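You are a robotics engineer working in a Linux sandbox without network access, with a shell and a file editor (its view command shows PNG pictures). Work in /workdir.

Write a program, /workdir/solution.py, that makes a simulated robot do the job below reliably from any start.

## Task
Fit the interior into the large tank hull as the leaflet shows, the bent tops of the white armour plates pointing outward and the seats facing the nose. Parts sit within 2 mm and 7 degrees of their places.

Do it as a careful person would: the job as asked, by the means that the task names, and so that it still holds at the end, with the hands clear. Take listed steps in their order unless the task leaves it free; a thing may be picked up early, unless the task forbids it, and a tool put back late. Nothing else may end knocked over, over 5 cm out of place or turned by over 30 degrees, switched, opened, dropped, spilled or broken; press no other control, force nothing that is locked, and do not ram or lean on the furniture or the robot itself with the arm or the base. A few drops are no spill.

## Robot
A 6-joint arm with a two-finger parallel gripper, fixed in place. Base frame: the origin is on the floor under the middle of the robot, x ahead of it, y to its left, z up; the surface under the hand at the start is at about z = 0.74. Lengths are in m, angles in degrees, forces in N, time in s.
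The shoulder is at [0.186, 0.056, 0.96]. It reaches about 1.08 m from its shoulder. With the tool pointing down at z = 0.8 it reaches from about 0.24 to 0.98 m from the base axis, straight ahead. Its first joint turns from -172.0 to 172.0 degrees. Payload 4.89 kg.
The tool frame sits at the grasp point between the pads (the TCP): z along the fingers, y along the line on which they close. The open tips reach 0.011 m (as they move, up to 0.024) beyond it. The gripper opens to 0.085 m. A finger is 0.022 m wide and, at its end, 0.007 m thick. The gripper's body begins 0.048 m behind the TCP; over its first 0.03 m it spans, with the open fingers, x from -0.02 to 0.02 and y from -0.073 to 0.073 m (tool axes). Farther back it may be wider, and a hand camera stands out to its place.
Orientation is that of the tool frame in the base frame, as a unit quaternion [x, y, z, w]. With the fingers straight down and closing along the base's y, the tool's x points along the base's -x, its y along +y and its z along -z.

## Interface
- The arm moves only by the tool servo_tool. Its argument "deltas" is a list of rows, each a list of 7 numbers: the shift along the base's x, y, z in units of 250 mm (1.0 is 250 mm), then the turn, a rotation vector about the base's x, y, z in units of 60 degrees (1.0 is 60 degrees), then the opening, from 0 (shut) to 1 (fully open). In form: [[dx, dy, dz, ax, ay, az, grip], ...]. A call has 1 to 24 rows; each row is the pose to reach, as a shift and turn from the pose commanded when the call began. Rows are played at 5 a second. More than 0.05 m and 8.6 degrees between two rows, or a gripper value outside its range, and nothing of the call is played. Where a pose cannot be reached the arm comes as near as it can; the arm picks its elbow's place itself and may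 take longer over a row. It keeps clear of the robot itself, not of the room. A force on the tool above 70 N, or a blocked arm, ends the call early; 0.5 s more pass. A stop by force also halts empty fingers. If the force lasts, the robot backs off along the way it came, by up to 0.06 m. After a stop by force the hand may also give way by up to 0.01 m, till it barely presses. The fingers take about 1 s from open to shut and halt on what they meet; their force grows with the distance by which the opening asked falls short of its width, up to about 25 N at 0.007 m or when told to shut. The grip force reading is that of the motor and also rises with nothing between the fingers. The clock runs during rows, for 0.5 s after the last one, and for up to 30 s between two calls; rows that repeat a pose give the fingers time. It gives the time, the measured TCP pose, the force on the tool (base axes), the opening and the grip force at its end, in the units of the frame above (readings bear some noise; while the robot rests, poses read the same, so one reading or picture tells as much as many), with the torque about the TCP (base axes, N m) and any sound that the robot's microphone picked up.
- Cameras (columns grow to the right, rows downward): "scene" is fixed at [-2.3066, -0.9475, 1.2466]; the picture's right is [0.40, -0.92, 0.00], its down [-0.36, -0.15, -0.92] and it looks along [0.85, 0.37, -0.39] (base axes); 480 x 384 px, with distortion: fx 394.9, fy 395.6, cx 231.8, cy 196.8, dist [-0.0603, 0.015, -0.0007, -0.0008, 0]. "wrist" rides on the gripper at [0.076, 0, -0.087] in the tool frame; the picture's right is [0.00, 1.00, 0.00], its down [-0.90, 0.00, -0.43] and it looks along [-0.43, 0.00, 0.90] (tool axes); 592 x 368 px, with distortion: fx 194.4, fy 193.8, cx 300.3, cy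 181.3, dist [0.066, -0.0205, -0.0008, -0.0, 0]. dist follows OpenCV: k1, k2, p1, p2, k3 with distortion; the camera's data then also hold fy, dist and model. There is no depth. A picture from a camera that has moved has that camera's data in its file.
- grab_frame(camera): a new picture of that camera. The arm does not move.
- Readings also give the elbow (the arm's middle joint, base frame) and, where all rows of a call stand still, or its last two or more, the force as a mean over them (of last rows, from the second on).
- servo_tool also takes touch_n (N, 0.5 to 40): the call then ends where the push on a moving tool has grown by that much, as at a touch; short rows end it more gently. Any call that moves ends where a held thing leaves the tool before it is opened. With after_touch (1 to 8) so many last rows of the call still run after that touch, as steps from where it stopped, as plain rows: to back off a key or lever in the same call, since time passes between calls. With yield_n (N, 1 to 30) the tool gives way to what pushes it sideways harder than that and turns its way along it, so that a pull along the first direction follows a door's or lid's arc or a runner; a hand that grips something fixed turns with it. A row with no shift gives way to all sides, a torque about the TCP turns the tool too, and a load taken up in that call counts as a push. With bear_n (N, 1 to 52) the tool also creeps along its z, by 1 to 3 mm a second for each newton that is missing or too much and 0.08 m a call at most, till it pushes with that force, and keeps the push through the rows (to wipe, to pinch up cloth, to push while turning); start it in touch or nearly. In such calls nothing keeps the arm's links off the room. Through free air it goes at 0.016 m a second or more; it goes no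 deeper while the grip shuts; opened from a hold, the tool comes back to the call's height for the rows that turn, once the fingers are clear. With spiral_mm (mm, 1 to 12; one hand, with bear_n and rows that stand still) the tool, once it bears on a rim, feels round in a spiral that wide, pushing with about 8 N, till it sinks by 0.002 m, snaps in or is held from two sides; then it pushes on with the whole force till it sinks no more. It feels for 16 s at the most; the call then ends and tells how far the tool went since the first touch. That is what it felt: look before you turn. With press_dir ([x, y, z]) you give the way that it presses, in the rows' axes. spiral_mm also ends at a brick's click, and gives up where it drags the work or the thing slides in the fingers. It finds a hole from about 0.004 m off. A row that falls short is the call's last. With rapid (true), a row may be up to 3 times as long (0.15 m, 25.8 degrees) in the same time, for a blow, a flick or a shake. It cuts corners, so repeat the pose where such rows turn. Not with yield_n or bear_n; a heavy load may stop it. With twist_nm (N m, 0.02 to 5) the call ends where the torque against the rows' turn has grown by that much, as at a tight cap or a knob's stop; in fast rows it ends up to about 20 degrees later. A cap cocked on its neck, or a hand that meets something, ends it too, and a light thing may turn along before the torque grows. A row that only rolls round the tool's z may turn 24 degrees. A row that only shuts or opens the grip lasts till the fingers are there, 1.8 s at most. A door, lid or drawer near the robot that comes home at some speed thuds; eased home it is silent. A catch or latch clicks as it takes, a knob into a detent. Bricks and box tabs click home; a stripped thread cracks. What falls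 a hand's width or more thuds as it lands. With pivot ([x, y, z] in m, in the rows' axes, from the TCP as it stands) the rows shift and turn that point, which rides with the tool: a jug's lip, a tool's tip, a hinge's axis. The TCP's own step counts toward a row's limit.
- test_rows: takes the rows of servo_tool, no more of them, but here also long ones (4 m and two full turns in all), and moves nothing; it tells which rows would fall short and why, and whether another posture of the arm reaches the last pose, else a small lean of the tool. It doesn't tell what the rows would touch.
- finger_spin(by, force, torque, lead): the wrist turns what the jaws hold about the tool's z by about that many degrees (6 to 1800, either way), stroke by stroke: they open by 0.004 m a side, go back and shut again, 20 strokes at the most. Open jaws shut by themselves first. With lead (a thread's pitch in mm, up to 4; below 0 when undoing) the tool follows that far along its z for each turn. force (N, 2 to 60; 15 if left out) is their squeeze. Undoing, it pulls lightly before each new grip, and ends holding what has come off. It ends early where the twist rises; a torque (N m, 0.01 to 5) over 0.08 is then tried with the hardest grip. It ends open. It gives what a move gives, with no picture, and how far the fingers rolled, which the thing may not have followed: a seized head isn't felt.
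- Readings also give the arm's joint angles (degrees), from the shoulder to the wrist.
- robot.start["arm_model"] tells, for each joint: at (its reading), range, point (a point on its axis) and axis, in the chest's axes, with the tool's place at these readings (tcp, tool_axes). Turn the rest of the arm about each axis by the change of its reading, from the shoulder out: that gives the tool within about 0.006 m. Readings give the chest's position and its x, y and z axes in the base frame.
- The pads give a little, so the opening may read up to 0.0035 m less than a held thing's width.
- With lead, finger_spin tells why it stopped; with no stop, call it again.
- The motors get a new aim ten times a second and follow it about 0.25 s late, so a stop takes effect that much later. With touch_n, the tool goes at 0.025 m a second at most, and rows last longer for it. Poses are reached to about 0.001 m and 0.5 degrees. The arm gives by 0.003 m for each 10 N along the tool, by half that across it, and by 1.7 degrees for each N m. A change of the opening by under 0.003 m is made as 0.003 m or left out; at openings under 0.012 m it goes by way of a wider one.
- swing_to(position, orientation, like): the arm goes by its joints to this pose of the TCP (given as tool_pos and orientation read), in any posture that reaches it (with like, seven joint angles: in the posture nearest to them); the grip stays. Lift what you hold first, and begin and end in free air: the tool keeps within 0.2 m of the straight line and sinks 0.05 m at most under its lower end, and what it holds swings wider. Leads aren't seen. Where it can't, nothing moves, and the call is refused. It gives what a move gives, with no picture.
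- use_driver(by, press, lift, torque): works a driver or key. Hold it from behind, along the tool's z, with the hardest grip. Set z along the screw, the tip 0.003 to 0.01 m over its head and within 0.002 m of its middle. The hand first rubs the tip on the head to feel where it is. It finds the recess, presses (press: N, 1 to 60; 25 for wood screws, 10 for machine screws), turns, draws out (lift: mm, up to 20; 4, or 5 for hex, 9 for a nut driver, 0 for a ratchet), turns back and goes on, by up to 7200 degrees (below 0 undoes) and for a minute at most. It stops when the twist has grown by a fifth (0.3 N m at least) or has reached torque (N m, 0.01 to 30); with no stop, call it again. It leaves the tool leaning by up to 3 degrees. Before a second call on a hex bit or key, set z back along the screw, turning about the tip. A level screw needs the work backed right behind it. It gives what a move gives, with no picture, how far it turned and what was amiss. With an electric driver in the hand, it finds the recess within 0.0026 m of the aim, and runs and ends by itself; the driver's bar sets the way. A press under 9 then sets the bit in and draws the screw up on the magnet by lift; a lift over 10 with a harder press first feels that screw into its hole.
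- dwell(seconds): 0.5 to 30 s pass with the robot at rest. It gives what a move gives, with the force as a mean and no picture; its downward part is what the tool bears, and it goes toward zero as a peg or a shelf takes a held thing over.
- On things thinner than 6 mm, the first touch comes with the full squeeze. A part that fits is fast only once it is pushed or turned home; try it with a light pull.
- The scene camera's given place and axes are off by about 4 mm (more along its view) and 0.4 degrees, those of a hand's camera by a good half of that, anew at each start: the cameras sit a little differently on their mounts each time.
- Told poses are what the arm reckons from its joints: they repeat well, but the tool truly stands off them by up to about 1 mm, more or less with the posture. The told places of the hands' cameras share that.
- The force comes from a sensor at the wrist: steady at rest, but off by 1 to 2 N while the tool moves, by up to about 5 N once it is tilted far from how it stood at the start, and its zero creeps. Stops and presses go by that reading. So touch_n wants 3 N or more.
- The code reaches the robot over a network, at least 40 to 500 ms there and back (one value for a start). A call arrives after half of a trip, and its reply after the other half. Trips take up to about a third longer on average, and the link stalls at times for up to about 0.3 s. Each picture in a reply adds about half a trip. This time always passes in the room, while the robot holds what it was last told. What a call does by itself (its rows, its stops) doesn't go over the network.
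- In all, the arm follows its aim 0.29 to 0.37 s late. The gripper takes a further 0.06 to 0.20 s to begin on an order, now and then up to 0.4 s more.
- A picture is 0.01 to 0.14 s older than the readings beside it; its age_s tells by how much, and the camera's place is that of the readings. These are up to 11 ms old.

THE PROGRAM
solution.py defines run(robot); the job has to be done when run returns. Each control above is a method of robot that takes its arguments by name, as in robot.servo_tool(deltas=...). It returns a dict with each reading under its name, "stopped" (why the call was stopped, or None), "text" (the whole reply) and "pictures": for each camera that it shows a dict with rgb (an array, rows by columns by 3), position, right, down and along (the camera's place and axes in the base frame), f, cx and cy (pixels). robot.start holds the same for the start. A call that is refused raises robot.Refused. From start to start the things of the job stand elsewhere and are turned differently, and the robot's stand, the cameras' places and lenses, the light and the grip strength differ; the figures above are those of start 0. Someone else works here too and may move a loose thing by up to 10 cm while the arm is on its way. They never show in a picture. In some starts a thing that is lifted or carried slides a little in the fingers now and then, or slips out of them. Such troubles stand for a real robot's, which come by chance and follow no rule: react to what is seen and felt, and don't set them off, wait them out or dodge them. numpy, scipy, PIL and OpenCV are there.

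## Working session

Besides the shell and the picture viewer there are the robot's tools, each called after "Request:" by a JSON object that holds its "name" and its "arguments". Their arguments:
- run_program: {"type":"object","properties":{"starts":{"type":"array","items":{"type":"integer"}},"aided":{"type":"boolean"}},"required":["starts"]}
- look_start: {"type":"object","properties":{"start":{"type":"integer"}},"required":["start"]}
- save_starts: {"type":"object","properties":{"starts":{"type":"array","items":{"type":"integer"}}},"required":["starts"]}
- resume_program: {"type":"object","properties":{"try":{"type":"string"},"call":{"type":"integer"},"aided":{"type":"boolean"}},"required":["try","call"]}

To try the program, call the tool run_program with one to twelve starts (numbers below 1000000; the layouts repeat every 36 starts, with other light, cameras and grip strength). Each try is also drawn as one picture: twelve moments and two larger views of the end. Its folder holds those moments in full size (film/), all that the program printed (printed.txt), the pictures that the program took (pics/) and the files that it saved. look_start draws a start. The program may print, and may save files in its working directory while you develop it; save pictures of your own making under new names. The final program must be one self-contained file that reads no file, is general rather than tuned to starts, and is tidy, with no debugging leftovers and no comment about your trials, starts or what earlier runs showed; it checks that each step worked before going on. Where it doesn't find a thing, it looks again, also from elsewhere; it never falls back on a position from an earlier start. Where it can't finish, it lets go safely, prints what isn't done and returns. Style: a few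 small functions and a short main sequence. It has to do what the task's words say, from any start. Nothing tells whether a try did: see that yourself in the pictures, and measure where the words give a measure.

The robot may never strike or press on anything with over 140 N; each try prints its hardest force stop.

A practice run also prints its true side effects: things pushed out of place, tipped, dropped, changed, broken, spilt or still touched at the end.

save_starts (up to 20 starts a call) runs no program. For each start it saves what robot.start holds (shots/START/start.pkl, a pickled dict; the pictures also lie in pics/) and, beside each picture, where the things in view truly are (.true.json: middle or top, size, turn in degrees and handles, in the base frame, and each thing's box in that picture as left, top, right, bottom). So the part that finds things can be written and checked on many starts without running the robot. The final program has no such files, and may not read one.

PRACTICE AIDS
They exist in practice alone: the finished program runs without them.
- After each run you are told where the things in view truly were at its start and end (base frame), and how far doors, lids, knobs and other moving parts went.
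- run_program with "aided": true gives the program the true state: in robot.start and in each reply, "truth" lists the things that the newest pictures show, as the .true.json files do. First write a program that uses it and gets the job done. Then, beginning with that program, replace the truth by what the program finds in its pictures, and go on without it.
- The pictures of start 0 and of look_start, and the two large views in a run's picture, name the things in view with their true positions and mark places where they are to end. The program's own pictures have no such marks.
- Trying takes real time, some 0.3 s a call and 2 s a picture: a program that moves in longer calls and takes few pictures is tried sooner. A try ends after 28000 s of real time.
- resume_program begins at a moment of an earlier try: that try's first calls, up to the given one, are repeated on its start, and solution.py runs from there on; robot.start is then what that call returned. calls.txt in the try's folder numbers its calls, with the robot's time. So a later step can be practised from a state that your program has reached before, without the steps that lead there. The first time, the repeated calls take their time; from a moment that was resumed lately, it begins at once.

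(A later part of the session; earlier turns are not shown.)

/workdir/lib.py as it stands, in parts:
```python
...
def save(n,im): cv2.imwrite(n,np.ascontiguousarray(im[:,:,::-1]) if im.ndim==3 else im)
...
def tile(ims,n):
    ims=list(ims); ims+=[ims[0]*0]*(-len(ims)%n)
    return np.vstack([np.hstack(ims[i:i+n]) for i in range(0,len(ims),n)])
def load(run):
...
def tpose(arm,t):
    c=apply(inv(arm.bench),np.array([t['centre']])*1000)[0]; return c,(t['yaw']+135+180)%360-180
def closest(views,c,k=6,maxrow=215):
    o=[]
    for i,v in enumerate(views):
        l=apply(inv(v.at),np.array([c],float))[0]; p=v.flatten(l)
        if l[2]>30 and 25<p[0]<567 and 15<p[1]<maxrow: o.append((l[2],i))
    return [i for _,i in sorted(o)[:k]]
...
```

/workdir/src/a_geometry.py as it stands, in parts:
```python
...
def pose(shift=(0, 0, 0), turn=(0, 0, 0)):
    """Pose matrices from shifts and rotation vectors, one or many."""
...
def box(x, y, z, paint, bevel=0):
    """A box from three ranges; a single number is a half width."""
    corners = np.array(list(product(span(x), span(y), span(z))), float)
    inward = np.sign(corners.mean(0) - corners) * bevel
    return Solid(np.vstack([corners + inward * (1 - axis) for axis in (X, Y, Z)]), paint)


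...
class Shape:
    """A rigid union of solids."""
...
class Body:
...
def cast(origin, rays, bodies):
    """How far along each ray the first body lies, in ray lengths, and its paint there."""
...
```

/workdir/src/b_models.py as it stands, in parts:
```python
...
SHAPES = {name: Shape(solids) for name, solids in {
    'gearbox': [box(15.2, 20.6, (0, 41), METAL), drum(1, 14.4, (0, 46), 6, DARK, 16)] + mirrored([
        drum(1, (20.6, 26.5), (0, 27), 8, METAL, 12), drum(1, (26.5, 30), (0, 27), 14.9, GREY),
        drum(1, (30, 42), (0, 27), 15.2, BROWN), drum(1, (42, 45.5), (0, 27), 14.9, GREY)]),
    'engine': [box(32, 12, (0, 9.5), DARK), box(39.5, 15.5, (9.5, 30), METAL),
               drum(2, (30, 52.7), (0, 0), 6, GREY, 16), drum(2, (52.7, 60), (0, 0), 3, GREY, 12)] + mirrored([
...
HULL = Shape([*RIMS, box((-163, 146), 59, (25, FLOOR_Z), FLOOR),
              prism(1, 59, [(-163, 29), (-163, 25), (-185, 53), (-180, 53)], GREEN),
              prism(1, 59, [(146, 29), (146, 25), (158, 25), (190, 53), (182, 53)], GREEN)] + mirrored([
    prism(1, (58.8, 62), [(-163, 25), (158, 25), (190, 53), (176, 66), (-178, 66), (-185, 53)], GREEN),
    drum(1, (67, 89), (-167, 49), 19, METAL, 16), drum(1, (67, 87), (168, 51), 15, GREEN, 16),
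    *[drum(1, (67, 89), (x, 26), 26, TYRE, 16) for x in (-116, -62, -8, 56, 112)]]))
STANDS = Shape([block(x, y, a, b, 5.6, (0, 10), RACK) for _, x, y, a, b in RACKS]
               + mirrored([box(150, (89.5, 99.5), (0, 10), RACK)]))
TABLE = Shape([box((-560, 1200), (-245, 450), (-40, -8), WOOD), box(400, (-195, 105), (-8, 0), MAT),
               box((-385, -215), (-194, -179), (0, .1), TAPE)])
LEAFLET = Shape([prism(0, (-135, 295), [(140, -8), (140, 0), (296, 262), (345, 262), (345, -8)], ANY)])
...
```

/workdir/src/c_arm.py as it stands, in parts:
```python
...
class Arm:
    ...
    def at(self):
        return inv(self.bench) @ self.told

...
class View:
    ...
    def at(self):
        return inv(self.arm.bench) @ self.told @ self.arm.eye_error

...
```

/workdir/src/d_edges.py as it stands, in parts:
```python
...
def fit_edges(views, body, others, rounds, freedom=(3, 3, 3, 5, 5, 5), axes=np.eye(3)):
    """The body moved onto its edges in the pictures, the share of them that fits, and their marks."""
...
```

Request:
{"name": "run_program", "arguments": {"starts": [0,1,2,3,4,5,6,7,8,9,10,11], "aided": true}}

```text
start 0: the program ran to its end; ended at 68 s after 32 calls; force stops 0; side effects: none; picture: runs/008_start0/film.png
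truly, at the start (base frame, m): model gearbox middle [0.598, -0.11, 0.774], turned 137.0 degrees; model engine middle [0.622, -0.215, 0.778], turned 18.0 degrees; round air cleaner middle [0.209, -0.574, 0.754], turned -161.0 degrees; fan bulkhead middle [0.636, -0.361, 0.775], turned -135.0 degrees; engine bulkhead middle [0.29, -0.707, 0.775], turned -135.0 degrees; model radiator middle [0.697, -0.294, 0.776], turned -135.0 degrees; floor locker middle [0.256, -0.876, 0.756], turned 82.0 degrees; crew seat middle [0.058, -0.764, 0.762], turned 178.0 degrees; long inner armour plate middle [0.467, -0.269, 0.776], turned 45.0 degrees; medium inner armour plate middle [0.185, -0.499, 0.754], turned 104.0 degrees; short inner armour plate middle [0.514, -0.269, 0.754], turned 153.0 degrees; model radiator middle [0.735, -0.332, 0.776], turned -135.0 degrees; floor locker middle [0.172, -0.877, 0.75], turned 58.0 degrees; crew seat middle [0.235, -0.725, 0.77], turned 176.0 degrees; long inner armour plate middle [0.314, -0.441, 0.776], turned -135.0 degrees; medium inner armour plate middle [0.633, -0.413, 0.751], turned 148.0 degrees
truly, at the end (base frame, m): model gearbox middle [0.598, -0.11, 0.774], turned 137.0 degrees; model engine middle [0.622, -0.215, 0.778], turned 18.0 degrees; round air cleaner middle [0.209, -0.574, 0.754], turned -161.0 degrees; fan bulkhead middle [0.636, -0.361, 0.775], turned -135.0 degrees; engine bulkhead middle [0.29, -0.707, 0.775], turned -135.0 degrees; crew seat middle [0.058, -0.764, 0.762], turned 178.0 degrees; long inner armour plate middle [0.467, -0.269, 0.776], turned 45.0 degrees; medium inner armour plate middle [0.185, -0.499, 0.754], turned 104.0 degrees; short inner armour plate middle [0.514, -0.269, 0.754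], turned 153.0 degrees; floor locker middle [0.172, -0.877, 0.75], turned 58.0 degrees; crew seat middle [0.235, -0.725, 0.77], turned 176.0 degrees; long inner armour plate middle [0.314, -0.441, 0.776], turned -135.0 degrees; short inner armour plate middle [0.076, -0.675, 0.754], turned 9.0 degrees; large tank hull middle [0.445, -0.516, 0.783], turned -135.0 degrees; hull project board middle [0.414, -0.484, 0.75], turned -135.0 degrees; hull leaflet middle [0.56, -0.733, 0.873], turned -133.0 degrees
[ 445.  -515.8  749. ] [  -0.     -0.   -135.24]

start 1: the program ran to its end; ended at 81 s after 32 calls; force stops 0; side effects: none; picture: runs/008_start1/film.png
truly, at the start (base frame, m): model gearbox middle [0.497, -0.232, 0.77], turned 0.0 degrees; model engine middle [0.3, -0.437, 0.776], turned -172.0 degrees; round air cleaner middle [0.168, -0.567, 0.75], turned 126.0 degrees; fan bulkhead middle [0.601, -0.467, 0.775], turned -135.0 degrees; engine bulkhead middle [0.255, -0.813, 0.775], turned -135.0 degrees; model radiator middle [0.662, -0.4, 0.776], turned -135.0 degrees; floor locker middle [0.028, -0.879, 0.75], turned -40.0 degrees; crew seat middle [0.094, -0.955, 0.762], turned -173.0 degrees; long inner armour plate middle [0.432, -0.375, 0.776], turned 45.0 degrees; medium inner armour plate middle [0.094, -0.691, 0.754], turned 69.0 degrees; short inner armour plate middle [0.576, -0.276, 0.754], turned 98.0 degrees; model radiator middle [0.7, -0.438, 0.776], turned -135.0 degrees; floor locker middle [0.174, -0.975, 0.756], turned 112.0 degrees; crew seat middle [0.111, -0.794, 0.77], turned 44.0 degrees; long inner armour plate middle [0.278, -0.547, 0.776], turned -135.0 degrees; medium inner armour plate middle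 [0.127, -0.63, 0.754], turned -21.0 degrees
truly, at the end (base frame, m): model gearbox middle [0.497, -0.232, 0.77], turned 0.0 degrees; model engine middle [0.3, -0.437, 0.776], turned -172.0 degrees; round air cleaner middle [0.168, -0.567, 0.75], turned 126.0 degrees; fan bulkhead middle [0.601, -0.467, 0.775], turned -135.0 degrees; engine bulkhead middle [0.255, -0.813, 0.775], turned -135.0 degrees; model radiator middle [0.662, -0.4, 0.776], turned -135.0 degrees; floor locker middle [0.028, -0.879, 0.75], turned -40.0 degrees; crew seat middle [0.094, -0.955, 0.762], turned -173.0 degrees; long inner armour plate middle [0.432, -0.375, 0.776], turned 45.0 degrees; medium inner armour plate middle [0.094, -0.691, 0.754], turned 69.0 degrees; short inner armour plate middle [0.576, -0.276, 0.754], turned 98.0 degrees; model radiator middle [0.7, -0.438, 0.776], turned -135.0 degrees; floor locker middle [0.174, -0.975, 0.756], turned 112.0 degrees; crew seat middle [0.111, -0.794, 0.77], turned 44.0 degrees; long inner armour plate middle [0.278, -0.547, 0.776], turned -135.0 degrees; medium inner armour plate middle [0.127, -0.63, 0.754], turned -21.0 degrees
[ 410.1 -621.8  747.6] [  -0.     -0.   -134.93]

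start 2: the program ran to its end; ended at 74 s after 32 calls; force stops 0; side effects: none; picture: runs/008_start2/film.png
truly, at the start (base frame, m): model gearbox middle [0.636, -0.161, 0.774], turned -17.0 degrees; model engine middle [0.591, -0.057, 0.778], turned -10.0 degrees; fan bulkhead middle [0.636, -0.29, 0.775], turned -135.0 degrees; engine bulkhead middle [0.29, -0.636, 0.775], turned -135.0 degrees; model radiator middle [0.697, -0.224, 0.776], turned -135.0 degrees; floor locker middle [0.06, -0.708, 0.75], turned -135.0 degrees; crew seat middle [0.125, -0.772, 0.762], turned -130.0 degrees; long inner armour plate middle [0.467, -0.199, 0.776], turned 45.0 degrees; medium inner armour plate middle [0.378, -0.237, 0.751], turned -79.0 degrees; short inner armour plate middle [0.236, -0.357, 0.752], turned -139.0 degrees; model radiator middle [0.735, -0.262, 0.776], turned -135.0 degrees; floor locker middle [0.138, -0.684, 0.758], turned 169.0 degrees; crew seat middle [0.163, -0.602, 0.77], turned -92.0 degrees; long inner armour plate middle [0.313, -0.37, 0.776], turned -135.0 degrees; medium inner armour plate middle [0.288, -0.337, 0.754], turned -29.0 degrees; large tank hull middle [0.445, -0.446, 0.783], turned -135.0 degrees
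truly, at the end (base frame, m): model gearbox middle [0.636, -0.161, 0.774], turned -17.0 degrees; model engine middle [0.591, -0.057, 0.778], turned -10.0 degrees; round air cleaner middle [0.141, -0.503, 0.754], turned -35.0 degrees; fan bulkhead middle [0.636, -0.29, 0.775], turned -135.0 degrees; engine bulkhead middle [0.29, -0.636, 0.775], turned -135.0 degrees; floor locker middle [0.06, -0.708, 0.75], turned -135.0 degrees; crew seat middle [0.125, -0.772, 0.762], turned -130.0 degrees; long inner armour plate middle [0.467, -0.199, 0.776], turned 45.0 degrees; medium inner armour plate middle [0.378, -0.237, 0.751], turned -79.0 degrees; short inner armour plate middle [0.236, -0.357, 0.752], turned -139.0 degrees; floor locker middle [0.138, -0.684, 0.758], turned 169.0 degrees; crew seat middle [0.163, -0.602, 0.77], turned -92.0 degrees; long inner armour plate middle [0.313, -0.37, 0.776], turned -135.0 degrees; medium inner armour plate middle [0.288, -0.337, 0.754], turned -29.0 degrees; short inner armour plate middle [0.169, -0.445, 0.754], turned 99.0 degrees; large tank hull middle [0.445, -0.446, 0.783], turned -135.0 degrees
[ 445.9 -445.5  747.6] [  -0.     -0.   -134.92]

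start 3: the program ran to its end; ended at 79 s after 32 calls; force stops 0; side effects: none; picture: runs/008_start3/film.png
truly, at the start (base frame, m): model gearbox middle [0.627, -0.07, 0.757], turned 117.0 degrees; model engine middle [0.705, -0.155, 0.778], turned 56.0 degrees; fan bulkhead middle [0.707, -0.361, 0.775], turned -135.0 degrees; engine bulkhead middle [0.361, -0.707, 0.775], turned -135.0 degrees; model radiator middle [0.768, -0.294, 0.776], turned -135.0 degrees; floor locker middle [0.177, -0.826, 0.75], turned 157.0 degrees; crew seat middle [0.362, -0.842, 0.765], turned -43.0 degrees; long inner armour plate middle [0.538, -0.269, 0.776], turned 45.0 degrees; medium inner armour plate middle [0.474, -0.263, 0.752], turned -176.0 degrees; model radiator middle [0.806, -0.332, 0.776], turned -135.0 degrees; floor locker middle [0.199, -0.727, 0.758], turned 2.0 degrees; crew seat middle [0.244, -0.865, 0.762], turned 23.0 degrees; long inner armour plate middle [0.384, -0.441, 0.776], turned -135.0 degrees; medium inner armour plate middle [0.439, -0.395, 0.757], turned 15.0 degrees; short inner armour plate middle [0.241, -0.581, 0.754], turned -177.0 degrees
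truly, at the end (base frame, m): model gearbox middle [0.627, -0.07, 0.757], turned 117.0 degrees; model engine middle [0.705, -0.155, 0.778], turned 56.0 degrees; round air cleaner middle [0.272, -0.491, 0.754], turned 74.0 degrees; fan bulkhead middle [0.707, -0.361, 0.775], turned -135.0 degrees; engine bulkhead middle [0.361, -0.707, 0.775], turned -135.0 degrees; model radiator middle [0.768, -0.294, 0.776], turned -135.0 degrees; floor locker middle [0.177, -0.826, 0.75], turned 157.0 degrees; crew seat middle [0.362, -0.842, 0.765], turned -43.0 degrees; long inner armour plate middle [0.538, -0.269, 0.776], turned 45.0 degrees; medium inner armour plate middle [0.474, -0.263, 0.752], turned -176.0 degrees; short inner armour plate middle [0.375, -0.366, 0.752], turned -120.0 degrees; floor locker middle [0.199, -0.727, 0.758], turned 2.0 degrees; crew seat middle [0.244, -0.865, 0.762], turned 23.0 degrees; long inner armour plate middle [0.384, -0.441, 0.776], turned -135.0 degrees; medium inner armour plate middle [0.439, -0.395, 0.757], turned 15.0 degrees; short inner armour plate middle [0.241, -0.581, 0.754], turned -177.0 degrees
[ 516.3 -516.4  747. ] [  -0.     -0.   -134.92]

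start 4: the program ran to its end; ended at 67 s after 32 calls; force stops 0; side effects: none; picture: runs/008_start4/film.png
truly, at the start (base frame, m): model gearbox middle [0.73, -0.327, 0.774], turned 141.0 degrees; model engine middle [0.696, -0.223, 0.778], turned 171.0 degrees; fan bulkhead middle [0.707, -0.431, 0.775], turned -135.0 degrees; engine bulkhead middle [0.36, -0.778, 0.775], turned -135.0 degrees; model radiator middle [0.768, -0.365, 0.776], turned -135.0 degrees; floor locker middle [0.186, -0.898, 0.75], turned -49.0 degrees; crew seat middle [0.294, -0.87, 0.77], turned -17.0 degrees; long inner armour plate middle [0.538, -0.34, 0.776], turned 45.0 degrees; medium inner armour plate middle [0.221, -0.671, 0.754], turned -89.0 degrees; short inner armour plate middle [0.471, -0.334, 0.752], turned -122.0 degrees; model radiator middle [0.806, -0.403, 0.776], turned -135.0 degrees; floor locker middle [0.256, -0.974, 0.75], turned -63.0 degrees; crew seat middle [0.346, -0.9, 0.77], turned -80.0 degrees; long inner armour plate middle [0.384, -0.512, 0.776], turned -135.0 degrees; medium inner armour plate middle [0.344, -0.465, 0.752], turned 138.0 degrees; short inner armour plate middle [0.314, -0.603, 0.761], turned 59.0 degrees
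truly, at the end (base frame, m): model gearbox middle [0.73, -0.327, 0.774], turned 141.0 degrees; model engine middle [0.696, -0.223, 0.778], turned 171.0 degrees; round air cleaner middle [0.185, -0.738, 0.754], turned 31.0 degrees; fan bulkhead middle [0.707, -0.431, 0.775], turned -135.0 degrees; engine bulkhead middle [0.36, -0.778, 0.775], turned -135.0 degrees; model radiator middle [0.768, -0.365, 0.776], turned -135.0 degrees; floor locker middle [0.186, -0.898, 0.75], turned -49.0 degrees; crew seat middle [0.294, -0.87, 0.77], turned -17.0 degrees; long inner armour plate middle [0.538, -0.34, 0.776], turned 45.0 degrees; medium inner armour plate middle [0.221, -0.671, 0.754], turned -89.0 degrees; short inner armour plate middle [0.471, -0.334, 0.752], turned -122.0 degrees; floor locker middle [0.256, -0.974, 0.75], turned -63.0 degrees; crew seat middle [0.346, -0.9, 0.77], turned -80.0 degrees; long inner armour plate middle [0.384, -0.512, 0.776], turned -135.0 degrees; medium inner armour plate middle [0.344, -0.465, 0.752], turned 138.0 degrees; short inner armour plate middle [0.314, -0.603, 0.761], turned 59.0 degrees
[ 515.2 -587.4  747.5] [  -0.   -0. -135.]

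start 5: the program ran to its end; ended at 66 s after 33 calls; force stops 0; side effects: none; picture: runs/008_start5/film.png
truly, at the start (base frame, m): model gearbox middle [0.49, -0.349, 0.774], turned -135.0 degrees; model engine middle [0.594, -0.286, 0.775], turned -6.0 degrees; round air cleaner middle [0.024, -0.724, 0.752], turned -110.0 degrees; fan bulkhead middle [0.566, -0.502, 0.775], turned -135.0 degrees; engine bulkhead middle [0.219, -0.849, 0.775], turned -135.0 degrees; model radiator middle [0.626, -0.436, 0.776], turned -135.0 degrees; floor locker middle [0.148, -0.825, 0.758], turned 53.0 degrees; crew seat middle [0.104, -1.011, 0.762], turned 117.0 degrees; long inner armour plate middle [0.396, -0.41, 0.776], turned 45.0 degrees; medium inner armour plate middle [0.131, -0.643, 0.754], turned -45.0 degrees; short inner armour plate middle [0.481, -0.284, 0.754], turned -43.0 degrees; model radiator middle [0.665, -0.474, 0.776], turned -135.0 degrees; floor locker middle [0.06, -0.94, 0.755], turned 179.0 degrees; crew seat middle [-0.01, -0.88, 0.753], turned -147.0 degrees; long inner armour plate middle [0.243, -0.582, 0.776], turned -135.0 degrees; medium inner armour plate middle [0.207, -0.53, 0.752], turned 0.0 degrees
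truly, at the end (base frame, m): model gearbox middle [0.49, -0.349, 0.774], turned -135.0 degrees; model engine middle [0.594, -0.286, 0.775], turned -6.0 degrees; round air cleaner middle [0.024, -0.724, 0.752], turned -110.0 degrees; fan bulkhead middle [0.566, -0.502, 0.775], turned -135.0 degrees; engine bulkhead middle [0.219, -0.849, 0.775], turned -135.0 degrees; model radiator middle [0.626, -0.436, 0.776], turned -135.0 degrees; floor locker middle [0.148, -0.825, 0.758], turned 53.0 degrees; crew seat middle [0.104, -1.011, 0.762], turned 117.0 degrees; long inner armour plate middle [0.396, -0.41, 0.776], turned 45.0 degrees; medium inner armour plate middle [0.131, -0.643, 0.754], turned -45.0 degrees; floor locker middle [0.06, -0.94, 0.755], turned 179.0 degrees; crew seat middle [-0.01, -0.88, 0.753], turned -147.0 degrees; long inner armour plate middle [0.243, -0.582, 0.776], turned -135.0 degrees; medium inner armour plate middle [0.207, -0.53, 0.752], turned 0.0 degrees; short inner armour plate middle [0.013, -0.806, 0.754], turned -178.0 degrees; large tank hull middle [0.375, -0.658, 0.783], turned -135.0 degrees
[ 374.8 -657.9  747.3] [  -0.   -0. -135.]

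start 6: the program ran to its end; ended at 85 s after 32 calls; force stops 0; side effects: none; picture: runs/008_start6/film.png
truly, at the start (base frame, m): model gearbox middle [0.714, -0.267, 0.774], turned 147.0 degrees; model engine middle [0.768, -0.434, 0.77], turned -135.0 degrees; round air cleaner middle [0.193, -0.606, 0.754], turned -60.0 degrees; fan bulkhead middle [0.672, -0.396, 0.775], turned -135.0 degrees; engine bulkhead middle [0.325, -0.742, 0.775], turned -135.0 degrees; model radiator middle [0.733, -0.33, 0.776], turned -135.0 degrees; floor locker middle [0.229, -0.693, 0.758], turned 101.0 degrees; crew seat middle [0.109, -0.783, 0.762], turned 41.0 degrees; long inner armour plate middle [0.502, -0.304, 0.776], turned 45.0 degrees; medium inner armour plate middle [0.32, -0.419, 0.752], turned 19.0 degrees; short inner armour plate middle [0.614, -0.173, 0.754], turned 178.0 degrees; model radiator middle [0.771, -0.368, 0.776], turned -135.0 degrees; floor locker middle [0.284, -0.877, 0.758], turned -56.0 degrees; crew seat middle [0.135, -0.855, 0.762], turned -120.0 degrees; long inner armour plate middle [0.349, -0.476, 0.776], turned -135.0 degrees; medium inner armour plate middle [0.363, -0.387, 0.754], turned -62.0 degrees
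truly, at the end (base frame, m): model gearbox middle [0.714, -0.267, 0.774], turned 147.0 degrees; model engine middle [0.768, -0.434, 0.77], turned -135.0 degrees; round air cleaner middle [0.193, -0.606, 0.754], turned -60.0 degrees; fan bulkhead middle [0.672, -0.396, 0.775], turned -135.0 degrees; engine bulkhead middle [0.325, -0.742, 0.775], turned -135.0 degrees; model radiator middle [0.733, -0.33, 0.776], turned -135.0 degrees; floor locker middle [0.229, -0.693, 0.758], turned 101.0 degrees; crew seat middle [0.109, -0.783, 0.762], turned 41.0 degrees; long inner armour plate middle [0.502, -0.304, 0.776], turned 45.0 degrees; medium inner armour plate middle [0.32, -0.419, 0.752], turned 19.0 degrees; floor locker middle [0.284, -0.877, 0.758], turned -56.0 degrees; crew seat middle [0.135, -0.855, 0.762], turned -120.0 degrees; long inner armour plate middle [0.349, -0.476, 0.776], turned -135.0 degrees; medium inner armour plate middle [0.363, -0.387, 0.754], turned -62.0 degrees; short inner armour plate middle [0.247, -0.526, 0.754], turned 174.0 degrees; large tank hull middle [0.481, -0.552, 0.783], turned -135.0 degrees
[ 480.6 -550.9  746.8] [  -0.     -0.   -134.94]

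start 7: the program ran to its end; ended at 67 s after 32 calls; force stops 0; side effects: none; picture: runs/008_start7/film.png
truly, at the start (base frame, m): model gearbox middle [0.561, -0.278, 0.774], turned -135.0 degrees; model engine middle [0.645, -0.255, 0.778], turned 78.0 degrees; fan bulkhead middle [0.636, -0.431, 0.775], turned -135.0 degrees; engine bulkhead middle [0.29, -0.778, 0.775], turned -135.0 degrees; model radiator middle [0.697, -0.365, 0.776], turned -135.0 degrees; floor locker middle [0.301, -0.853, 0.758], turned -162.0 degrees; long inner armour plate middle [0.467, -0.34, 0.776], turned 45.0 degrees; medium inner armour plate middle [0.153, -0.628, 0.754], turned 161.0 degrees; short inner armour plate middle [0.578, -0.223, 0.754], turned 3.0 degrees; model radiator middle [0.735, -0.403, 0.776], turned -135.0 degrees; floor locker middle [0.189, -0.784, 0.758], turned -74.0 degrees; crew seat middle [0.24, -0.827, 0.77], turned 145.0 degrees; long inner armour plate middle [0.313, -0.512, 0.776], turned -135.0 degrees; medium inner armour plate middle [0.443, -0.314, 0.755], turned -137.0 degrees; short inner armour plate middle [0.392, -0.449, 0.755], turned 157.0 degrees
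truly, at the end (base frame, m): model gearbox middle [0.561, -0.278, 0.774], turned -135.0 degrees; round air cleaner middle [0.096, -0.764, 0.754], turned -170.0 degrees; fan bulkhead middle [0.636, -0.431, 0.775], turned -135.0 degrees; engine bulkhead middle [0.29, -0.778, 0.775], turned -135.0 degrees; floor locker middle [0.301, -0.853, 0.758], turned -162.0 degrees; medium inner armour plate middle [0.153, -0.628, 0.754], turned 161.0 degrees; floor locker middle [0.189, -0.784, 0.758], turned -74.0 degrees; crew seat middle [0.24, -0.827, 0.77], turned 145.0 degrees; long inner armour plate middle [0.313, -0.512, 0.776], turned -135.0 degrees; medium inner armour plate middle [0.443, -0.314, 0.755], turned -137.0 degrees; short inner armour plate middle [0.392, -0.449, 0.755], turned 157.0 degrees; large tank hull middle [0.445, -0.587, 0.783], turned -135.0 degrees; hull project board middle [0.414, -0.555, 0.75], turned -135.0 degrees; hull leaflet middle [0.649, -0.782, 0.873], turned -128.0 degrees
[ 444.8 -586.8  747.7] [  -0.     -0.   -134.95]

start 8: the program ran to its end; ended at 106 s after 42 calls; force stops 0; side effects: none; picture: runs/008_start8/film.png
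truly, at the start (base frame, m): model gearbox middle [0.549, -0.198, 0.774], turned 53.0 degrees; model engine middle [0.615, -0.283, 0.778], turned -135.0 degrees; round air cleaner middle [0.061, -0.722, 0.754], turned -41.0 degrees; fan bulkhead middle [0.601, -0.396, 0.775], turned -135.0 degrees; engine bulkhead middle [0.254, -0.743, 0.775], turned -135.0 degrees; model radiator middle [0.662, -0.33, 0.776], turned -135.0 degrees; floor locker middle [0.254, -0.877, 0.756], turned -135.0 degrees; crew seat middle [0.206, -0.8, 0.77], turned -140.0 degrees; long inner armour plate middle [0.432, -0.305, 0.776], turned 45.0 degrees; medium inner armour plate middle [0.144, -0.572, 0.758], turned -39.0 degrees; floor locker middle [0.238, -0.777, 0.758], turned 43.0 degrees; crew seat middle [0.167, -0.93, 0.762], turned -39.0 degrees; long inner armour plate middle [0.278, -0.476, 0.776], turned -135.0 degrees; duster middle [-0.022, -1.056, 0.756], its own corners [[-0.108, -1.06, 0.741], [-0.086, -0.98, 0.743], [0.052, -1.104, 0.741], [-0.025, -1.151, 0.741]], 27% lying open
truly, at the end (base frame, m): model gearbox middle [0.549, -0.198, 0.774], turned 53.0 degrees; model engine middle [0.615, -0.283, 0.778], turned -135.0 degrees; round air cleaner middle [0.061, -0.722, 0.754], turned -41.0 degrees; fan bulkhead middle [0.601, -0.396, 0.775], turned -135.0 degrees; engine bulkhead middle [0.254, -0.743, 0.775], turned -135.0 degrees; model radiator middle [0.662, -0.33, 0.776], turned -135.0 degrees; floor locker middle [0.254, -0.877, 0.756], turned -135.0 degrees; crew seat middle [0.206, -0.8, 0.77], turned -140.0 degrees; long inner armour plate middle [0.432, -0.305, 0.776], turned 45.0 degrees; medium inner armour plate middle [0.144, -0.572, 0.758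], turned -39.0 degrees; floor locker middle [0.238, -0.777, 0.758], turned 43.0 degrees; crew seat middle [0.167, -0.93, 0.762], turned -39.0 degrees; long inner armour plate middle [0.278, -0.476, 0.776], turned -135.0 degrees; medium inner armour plate middle [0.349, -0.349, 0.754], turned 148.0 degrees; short inner armour plate middle [0.162, -0.541, 0.754], turned -77.0 degrees; large tank hull middle [0.41, -0.552, 0.783], turned -135.0 degrees
[ 409.8 -550.6  746.8] [  -0.     -0.   -135.03]

start 9: the program ran to its end; ended at 66 s after 32 calls; force stops 0; side effects: none; picture: runs/008_start9/film.png
truly, at the start (base frame, m): model gearbox middle [0.596, -0.243, 0.774], turned -135.0 degrees; model engine middle [0.691, -0.241, 0.778], turned -31.0 degrees; fan bulkhead middle [0.672, -0.396, 0.775], turned -135.0 degrees; engine bulkhead middle [0.325, -0.743, 0.775], turned -135.0 degrees; model radiator middle [0.732, -0.33, 0.776], turned -135.0 degrees; floor locker middle [0.266, -0.772, 0.758], turned -158.0 degrees; long inner armour plate middle [0.502, -0.305, 0.776], turned 45.0 degrees; medium inner armour plate middle [0.129, -0.699, 0.754], turned -134.0 degrees; short inner armour plate middle [0.577, -0.272, 0.754], turned -134.0 degrees; model radiator middle [0.771, -0.368, 0.776], turned -135.0 degrees; floor locker middle [0.336, -0.864, 0.756], turned -7.0 degrees; crew seat middle [0.227, -0.942, 0.762], turned -6.0 degrees; long inner armour plate middle [0.349, -0.476, 0.776], turned -135.0 degrees; medium inner armour plate middle [0.279, -0.534, 0.755], turned 42.0 degrees; short inner armour plate middle [0.325, -0.42, 0.753], turned -13.0 degrees
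truly, at the end (base frame, m): model gearbox middle [0.596, -0.243, 0.774], turned -135.0 degrees; model engine middle [0.691, -0.241, 0.778], turned -31.0 degrees; round air cleaner middle [0.207, -0.654, 0.754], turned 105.0 degrees; fan bulkhead middle [0.672, -0.396, 0.775], turned -135.0 degrees; engine bulkhead middle [0.325, -0.743, 0.775], turned -135.0 degrees; floor locker middle [0.266, -0.772, 0.758], turned -158.0 degrees; crew seat middle [0.241, -0.702, 0.77], turned -70.0 degrees; long inner armour plate middle [0.502, -0.305, 0.776], turned 45.0 degrees; medium inner armour plate middle [0.129, -0.699, 0.754], turned -134.0 degrees; floor locker middle [0.336, -0.864, 0.756], turned -7.0 degrees; crew seat middle [0.227, -0.942, 0.762], turned -6.0 degrees; long inner armour plate middle [0.349, -0.476, 0.776], turned -135.0 degrees; medium inner armour plate middle [0.279, -0.534, 0.755], turned 42.0 degrees; short inner armour plate middle [0.325, -0.42, 0.753], turned -13.0 degrees; large tank hull middle [0.481, -0.552, 0.783], turned -135.0 degrees; hull project board middle [0.449, -0.52, 0.75], turned -135.0 degrees
[ 480.5 -551.7  747.6] [  -0.     -0.   -134.95]

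start 10: the program ran to its end; ended at 70 s after 32 calls; force stops 0; side effects: none; picture: runs/008_start10/film.png
truly, at the start (base frame, m): model gearbox middle [0.5, -0.164, 0.772], turned -113.0 degrees; model engine middle [0.599, -0.125, 0.778], turned -106.0 degrees; round air cleaner middle [0.068, -0.599, 0.751], turned 119.0 degrees; fan bulkhead middle [0.636, -0.361, 0.775], turned -135.0 degrees; engine bulkhead middle [0.29, -0.707, 0.775], turned -135.0 degrees; model radiator middle [0.697, -0.294, 0.776], turned -135.0 degrees; floor locker middle [0.096, -0.77, 0.75], turned -109.0 degrees; crew seat middle [0.209, -0.701, 0.77], turned -135.0 degrees; long inner armour plate middle [0.467, -0.269, 0.776], turned 45.0 degrees; medium inner armour plate middle [0.477, -0.328, 0.754], turned -97.0 degrees; short inner armour plate middle [0.456, -0.219, 0.753], turned -150.0 degrees; model radiator middle [0.735, -0.332, 0.776], turned -135.0 degrees; floor locker middle [0.153, -0.64, 0.758], turned 137.0 degrees; crew seat middle [0.32, -0.834, 0.753], turned -86.0 degrees; long inner armour plate middle [0.314, -0.441, 0.776], turned -135.0 degrees; medium inner armour plate middle [0.322, -0.474, 0.758], turned -134.0 degrees
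truly, at the end (base frame, m): model gearbox middle [0.5, -0.164, 0.772], turned -113.0 degrees; model engine middle [0.599, -0.125, 0.778], turned -106.0 degrees; round air cleaner middle [0.068, -0.599, 0.751], turned 119.0 degrees; fan bulkhead middle [0.636, -0.361, 0.775], turned -135.0 degrees; engine bulkhead middle [0.29, -0.707, 0.775], turned -135.0 degrees; floor locker middle [0.096, -0.77, 0.75], turned -109.0 degrees; crew seat middle [0.209, -0.701, 0.77], turned -135.0 degrees; long inner armour plate middle [0.467, -0.269, 0.776], turned 45.0 degrees; medium inner armour plate middle [0.477, -0.328, 0.754], turned -97.0 degrees; floor locker middle [0.153, -0.64, 0.758], turned 137.0 degrees; crew seat middle [0.32, -0.834, 0.753], turned -86.0 degrees; long inner armour plate middle [0.314, -0.441, 0.776], turned -135.0 degrees; medium inner armour plate middle [0.322, -0.474, 0.758], turned -134.0 degrees; short inner armour plate middle [0.177, -0.526, 0.754], turned 135.0 degrees; large tank hull middle [0.445, -0.516, 0.783], turned -135.0 degrees; hull project board middle [0.414, -0.484, 0.75], turned -135.0 degrees
[ 445.8 -515.8  747.2] [  -0.     -0.   -135.04]

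start 11: the program ran to its end; ended at 73 s after 32 calls; force stops 0; side effects: none; picture: runs/008_start11/film.png
truly, at the start (base frame, m): model gearbox middle [0.672, -0.182, 0.774], turned -86.0 degrees; model engine middle [0.686, -0.283, 0.778], turned -135.0 degrees; round air cleaner middle [0.081, -0.684, 0.754], turned 145.0 degrees; fan bulkhead middle [0.672, -0.396, 0.775], turned -135.0 degrees; engine bulkhead middle [0.325, -0.742, 0.775], turned -135.0 degrees; model radiator middle [0.733, -0.33, 0.776], turned -135.0 degrees; floor locker middle [0.325, -0.82, 0.758], turned 89.0 degrees; crew seat middle [0.202, -0.788, 0.77], turned 109.0 degrees; medium inner armour plate middle [0.132, -0.64, 0.754], turned 32.0 degrees; model radiator middle [0.771, -0.368, 0.776], turned -135.0 degrees; floor locker middle [0.165, -0.864, 0.75], turned 40.0 degrees; crew seat middle [0.252, -0.651, 0.77], turned -125.0 degrees; long inner armour plate middle [0.349, -0.476, 0.776], turned -135.0 degrees; medium inner armour plate middle [0.359, -0.388, 0.753], turned -123.0 degrees; short inner armour plate middle [0.326, -0.419, 0.753], turned 76.0 degrees
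truly, at the end (base frame, m): model gearbox middle [0.672, -0.182, 0.774], turned -86.0 degrees; model engine middle [0.686, -0.283, 0.778], turned -135.0 degrees; round air cleaner middle [0.081, -0.684, 0.754], turned 145.0 degrees; fan bulkhead middle [0.672, -0.396, 0.775], turned -135.0 degrees; engine bulkhead middle [0.325, -0.742, 0.775], turned -135.0 degrees; model radiator middle [0.733, -0.33, 0.776], turned -135.0 degrees; floor locker middle [0.325, -0.82, 0.758], turned 89.0 degrees; crew seat middle [0.202, -0.788, 0.77], turned 109.0 degrees; long inner armour plate middle [0.502, -0.304, 0.776], turned 45.0 degrees; medium inner armour plate middle [0.132, -0.64, 0.754], turned 32.0 degrees; model radiator middle [0.771, -0.368, 0.776], turned -135.0 degrees; floor locker middle [0.165, -0.864, 0.75], turned 40.0 degrees; crew seat middle [0.252, -0.651, 0.77], turned -125.0 degrees; long inner armour plate middle [0.349, -0.476, 0.776], turned -135.0 degrees; medium inner armour plate middle [0.359, -0.388, 0.753], turned -123.0 degrees; short inner armour plate middle [0.326, -0.419, 0.753], turned 76.0 degrees
[ 480.7 -552.   747.1] [  -0.    -0.  -135.1]
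```

```bash
cd /workdir && cat >> lib.py <<'E'
NAMES={'model gearbox':'gearbox','model engine':'engine','round air cleaner':'air cleaner','fan bulkhead':'fan bulkhead','engine bulkhead':'engine bulkhead','model radiator':'radiator','floor locker':'locker','crew seat':'seat','long inner armour plate':'long plate','medium inner armour plate':'medium plate','short inner armour plate':'short plate'}
def truths(arm,views):
    out=[]
    for v in views[::-1]:
        for t in v.truth or []:
            if t['name'] in NAMES:
                c,y=tpose(arm,t); n=NAMES[t['name']]
                if not any(o[0]==n and norm(o[1]-c)<4 for o in out): out.append((n,c,y,t['tilt']))
    return out
E
cat > lab.py <<'E'
from lib import *
def render(view,bodies):
    px=np.stack(np.meshgrid(np.arange(592),np.arange(368)),-1).reshape(-1,2)
    rays=np.c_[(px-view.centre)/view.f,np.ones(len(px))]@view.at[:3,:3].T
    d,p=cast(view.at[:3,3],rays,[*bodies,view.hand]); return d.reshape(368,592),p.reshape(368,592)
data=[]
for s in range(12):
    arm,views,log,extra=load('008_start%d'%s); T=truths(arm,views); views=views[-10:]
    fixed=[Body(HULL),Body(STANDS),Body(TABLE),Body(LEAFLET)]; bodies=[]; bad=[]
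    for n,c,y,tilt in T:
        sh=SHAPES[n]; c=c+(0,0,0); opts=[pose(c,y*Z)@pose(-sh.middle)] if tilt<9 else [pose(c,(y+k)*Z)@pose(turn=a*X)@pose(-sh.middle) for k in (0,180) for a in (tilt,-tilt)]
        vs=[views[i] for i in closest(views,c,4,260)]
        b,share,_=max((fit_edges(vs,Body(sh,o),fixed[:2],[(2,0),(1,0)]) for o in opts),key=lambda r:r[1])
        if share>.55: bodies.append(b)
        else: bad.append(Body(Shape([box(45,45,35,ANY)]),pose(c)))
    print(s,len(T),len(bodies))
    for k,v in enumerate(views):
        t=time.time(); d,p=render(v,fixed+bodies+bad); t=time.time()-t
        rgb=cv2.resize(v.fine,(592,368),interpolation=cv2.INTER_AREA); p8=p.astype(np.uint8); K=np.ones((3,3),np.uint8)
        good=(cv2.erode(p8,K)==cv2.dilate(p8,K)); good[:6]=good[-6:]=False; good[:,:14]=good[:,-14:]=False
        px=np.stack(np.meshgrid(np.arange(592),np.arange(368)),-1)
        P=v.at[:3,3]+np.dstack([(px-v.centre)/v.f,np.ones((368,592))])@v.at[:3,:3].T*np.minimum(d,5000)[...,None]
        good&=(abs(P[...,0])<460)&(P[...,1]<140)
        row={}
        for q in range(1,17):
            c=rgb[good&(p==q)]; row[q]=c[np.random.permutation(len(c))[:1500]]
        data.append((s,k,row))
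print(t)
pickle.dump(data,open('paints.pkl','wb'))
E
time python3 lab.py
```

```text
0 17 17
1 16 16
2 17 17
3 17 15
4 17 17
5 17 15
6 17 15
7 17 16
8 17 16
9 17 17
10 17 16
11 17 17
0.23444390296936035
real	0m59.474s
user	1m34.400s
sys	0m3.201s
```

```bash
cd /workdir && sed -i '1i import os; os.environ["OMP_NUM_THREADS"]=os.environ["OPENBLAS_NUM_THREADS"]="1"' lib.py && cat > t.py <<'E'
from lib import *
data=pickle.load(open('paints.pkl','rb'))
N='ANY MAT WOOD TAPE RACK GREEN TYRE RIM FLOOR HAND WHITE RED BROWN OLIVE DARK METAL GREY'.split()
for s,k,row in data:
    if k in (0,2,5) : print(s,k,*[(N[q],np.median(row[q],0).astype(int).tolist()) for q in (1,2,10,9) if len(row[q])])
def feat(c): l=np.log(c+8.); return np.stack([l.mean(-1),l[...,0]-l[...,1],l[...,2]-l[...,1]],-1)
ims=[]
for q in range(1,17):
    F=np.vstack([feat(row[q])-(np.median(feat(row[1]),0)+np.median(feat(row[2]),0))/2 for s,k,row in data if len(row[1])>200 and len(row[2])>200])
    a=np.histogram2d(F[:,2],F[:,1],(110,110),((-1.1,1.1),(-1.1,1.1)))[0]; b=np.histogram2d(F[:,0],F[:,1]-F[:,2],(110,110),((-2.4,1.2),(-1.8,1.8)))[0]
    im=np.hstack([(x/x.max())**.35 for x in (a,b)])[::-1]; im=cv2.applyColorMap(np.uint8(255*cv2.resize(im,None,fx=2,fy=2,interpolation=0)),cv2.COLORMAP_JET)[...,::-1].copy()
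    cv2.putText(im,N[q],(3,14),0,.5,(255,255,255)); im[110]=im[:,110]=im[:,330]=128; im[:,0]=im[0]=255; ims.append(im)
    print(N[q],len(F),np.percentile(F,(3,50,97),axis=0).T.round(2).tolist())
save('v/a.png',tile(ims,4))
E
python3 t.py
```

```text
0 0 ('MAT', [74, 103, 130]) ('WOOD', [198, 161, 106]) ('WHITE', [247, 230, 195]) ('HAND', [25, 22, 17])
0 2 ('MAT', [76, 104, 130]) ('WOOD', [188, 152, 99]) ('WHITE', [255, 254, 226]) ('HAND', [26, 23, 17])
0 5 ('MAT', [72, 99, 123]) ('WOOD', [203, 165, 112]) ('WHITE', [135, 126, 103]) ('HAND', [43, 38, 29])
1 0 ('MAT', [67, 92, 119]) ('WOOD', [185, 148, 100]) ('WHITE', [253, 240, 213]) ('HAND', [27, 24, 20])
1 2 ('MAT', [69, 95, 124]) ('WOOD', [178, 141, 94]) ('WHITE', [249, 230, 200]) ('HAND', [28, 24, 19])
1 5 ('MAT', [65, 83, 106]) ('WOOD', [187, 149, 101]) ('WHITE', [112, 103, 87]) ('HAND', [38, 33, 26])
2 0 ('MAT', [65, 96, 124]) ('WOOD', [183, 157, 106]) ('WHITE', [247, 245, 219]) ('HAND', [28, 26, 22])
2 2 ('MAT', [59, 88, 114]) ('WOOD', [147, 124, 82]) ('WHITE', [230, 230, 209]) ('HAND', [23, 21, 17])
2 5 ('MAT', [59, 84, 108]) ('WOOD', [174, 150, 102]) ('WHITE', [112, 110, 94]) ('HAND', [36, 33, 26])
3 0 ('MAT', [79, 106, 138]) ('WOOD', [215, 173, 121]) ('WHITE', [250, 238, 212]) ('HAND', [28, 24, 20])
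3 2 ('MAT', [86, 118, 152]) ('WOOD', [206, 163, 112]) ('WHITE', [255, 255, 251]) ('HAND', [30, 25, 20])
3 5 ('MAT', [73, 97, 125]) ('WOOD', [226, 181, 126]) ('WHITE', [154, 140, 120]) ('HAND', [45, 39, 31])
4 0 ('MAT', [62, 93, 125]) ('WOOD', [176, 153, 109]) ('WHITE', [226, 225, 206]) ('HAND', [23, 22, 19])
4 2 ('MAT', [61, 91, 124]) ('WOOD', [152, 130, 92]) ('WHITE', [228, 228, 210]) ('HAND', [21, 19, 16])
4 5 ('MAT', [60, 86, 114]) ('WOOD', [176, 152, 109]) ('WHITE', [113, 111, 98]) ('HAND', [36, 34, 29])
5 0 ('MAT', [61, 94, 132]) ('WOOD', [162, 143, 104]) ('WHITE', [223, 226, 215]) ('HAND', [24, 23, 21])
5 2 ('MAT', [62, 94, 132]) ('WOOD', [168, 149, 112]) ('WHITE', [223, 225, 211]) ('HAND', [26, 25, 23])
5 5 ('MAT', [65, 95, 132]) ('WOOD', [169, 149, 109]) ('WHITE', [102, 104, 95]) ('HAND', [37, 36, 31])
6 0 ('MAT', [64, 90, 122]) ('WOOD', [184, 153, 110]) ('WHITE', [233, 223, 209]) ('HAND', [24, 22, 19])
6 2 ('MAT', [69, 98, 136]) ('WOOD', [170, 141, 101]) ('WHITE', [242, 231, 214]) ('HAND', [25, 22, 19])
6 5 ('MAT', [71, 88, 112]) ('WOOD', [189, 157, 116]) ('WHITE', [116, 108, 98]) ('HAND', [37, 33, 28])
7 0 ('MAT', [73, 107, 144]) ('WOOD', [185, 160, 116]) ('WHITE', [212, 210, 191]) ('HAND', [23, 22, 20])
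7 2 ('MAT', [62, 91, 121]) ('WOOD', [188, 162, 115]) ('WHITE', [253, 252, 233]) ('HAND', [26, 25, 21])
7 5 ('MAT', [68, 94, 123]) ('WOOD', [191, 163, 118]) ('WHITE', [119, 116, 102]) ('HAND', [38, 35, 30])
8 0 ('MAT', [73, 106, 133]) ('WOOD', [182, 154, 103]) ('WHITE', [225, 220, 189]) ('HAND', [25, 23, 18])
8 2 ('MAT', [57, 82, 103]) ('WOOD', [164, 137, 89]) ('WHITE', [230, 225, 193]) ('HAND', [25, 23, 18])
8 5 ('MAT', [72, 96, 117]) ('WOOD', [178, 149, 99]) ('WHITE', [117, 114, 96]) ('HAND', [35, 32, 25])
9 0 ('MAT', [62, 87, 119]) ('WOOD', [172, 141, 100]) ('WHITE', [226, 213, 194]) ('HAND', [20, 17, 14])
9 2 ('MAT', [63, 87, 118]) ('WOOD', [159, 128, 91]) ('WHITE', [247, 234, 215]) ('HAND', [21, 18, 15])
9 5 ('MAT', [61, 84, 114]) ('WOOD', [192, 156, 112]) ('WHITE', [139, 131, 119]) ('HAND', [38, 34, 28])
10 0 ('MAT', [70, 104, 137]) ('WOOD', [195, 167, 116]) ('WHITE', [237, 230, 202]) ('HAND', [26, 24, 21])
10 2 ('MAT', [66, 98, 129]) ('WOOD', [153, 128, 86]) ('WHITE', [237, 233, 208]) ('HAND', [22, 20, 16])
10 5 ('MAT', [58, 86, 113]) ('WOOD', [175, 149, 103]) ('WHITE', [111, 109, 93]) ('HAND', [34, 31, 25])
11 0 ('MAT', [68, 95, 126]) ('WOOD', [182, 151, 105]) ('WHITE', [230, 221, 199]) ('HAND', [22, 20, 17])
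11 2 ('MAT', [67, 95, 125]) ('WOOD', [159, 133, 92]) ('WHITE', [224, 216, 194]) ('HAND', [21, 19, 15])
11 5 ('MAT', [62, 85, 111]) ('WOOD', [186, 156, 111]) ('WHITE', [119, 112, 97]) ('HAND', [39, 35, 29])
MAT 180000 [[-1.37, -0.21, 0.06], [-0.3, -0.26, -0.03], [0.14, 0.3, 0.33]]
WOOD 180000 [[-0.12, 0.21, 0.42], [0.22, 0.25, 0.29], [-0.37, -0.3, -0.24]]
TAPE 45856 [[-0.53, 0.45, 0.64], [-0.06, 0.14, 0.17], [-0.24, -0.17, 0.13]]
RACK 177732 [[-1.19, -0.1, 0.4], [0.15, 0.28, 0.37], [-0.48, -0.29, -0.05]]
GREEN 180000 [[-1.7, -0.87, 0.11], [-0.03, 0.02, 0.09], [-0.53, -0.37, -0.11]]
TYRE 157667 [[-1.83, -0.85, -0.34], [0.01, 0.1, 0.18], [-0.42, -0.05, 0.03]]
RIM 179790 [[-1.23, -0.26, 0.34], [0.04, 0.08, 0.12], [-0.22, -0.06, 0.02]]
FLOOR 161561 [[-0.66, -0.27, 0.18], [0.06, 0.09, 0.11], [-0.06, -0.0, 0.03]]
HAND 180000 [[-2.03, -1.22, 0.3], [0.06, 0.16, 0.28], [-0.35, -0.11, 0.01]]
WHITE 168029 [[-0.5, 0.53, 0.8], [0.05, 0.12, 0.16], [-0.13, -0.07, 0.03]]
RED 86997 [[-1.38, -0.81, 0.0], [0.65, 0.84, 0.98], [-0.3, -0.17, -0.05]]
BROWN 51017 [[-1.29, -0.52, -0.11], [0.31, 0.41, 0.51], [-0.38, -0.22, -0.09]]
OLIVE 33208 [[-1.38, -0.97, -0.11], [-0.12, 0.03, 0.2], [-0.61, -0.32, 0.01]]
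DARK 142236 [[-1.58, -0.8, -0.23], [0.0, 0.1, 0.22], [-0.18, -0.01, 0.12]]
METAL 115666 [[-1.35, -0.29, 0.77], [-0.2, 0.08, 0.18], [-0.33, -0.01, 0.28]]
GREY 68882 [[-1.22, -0.5, -0.09], [-0.0, 0.08, 0.14], [-0.11, -0.05, 0.13]]
```

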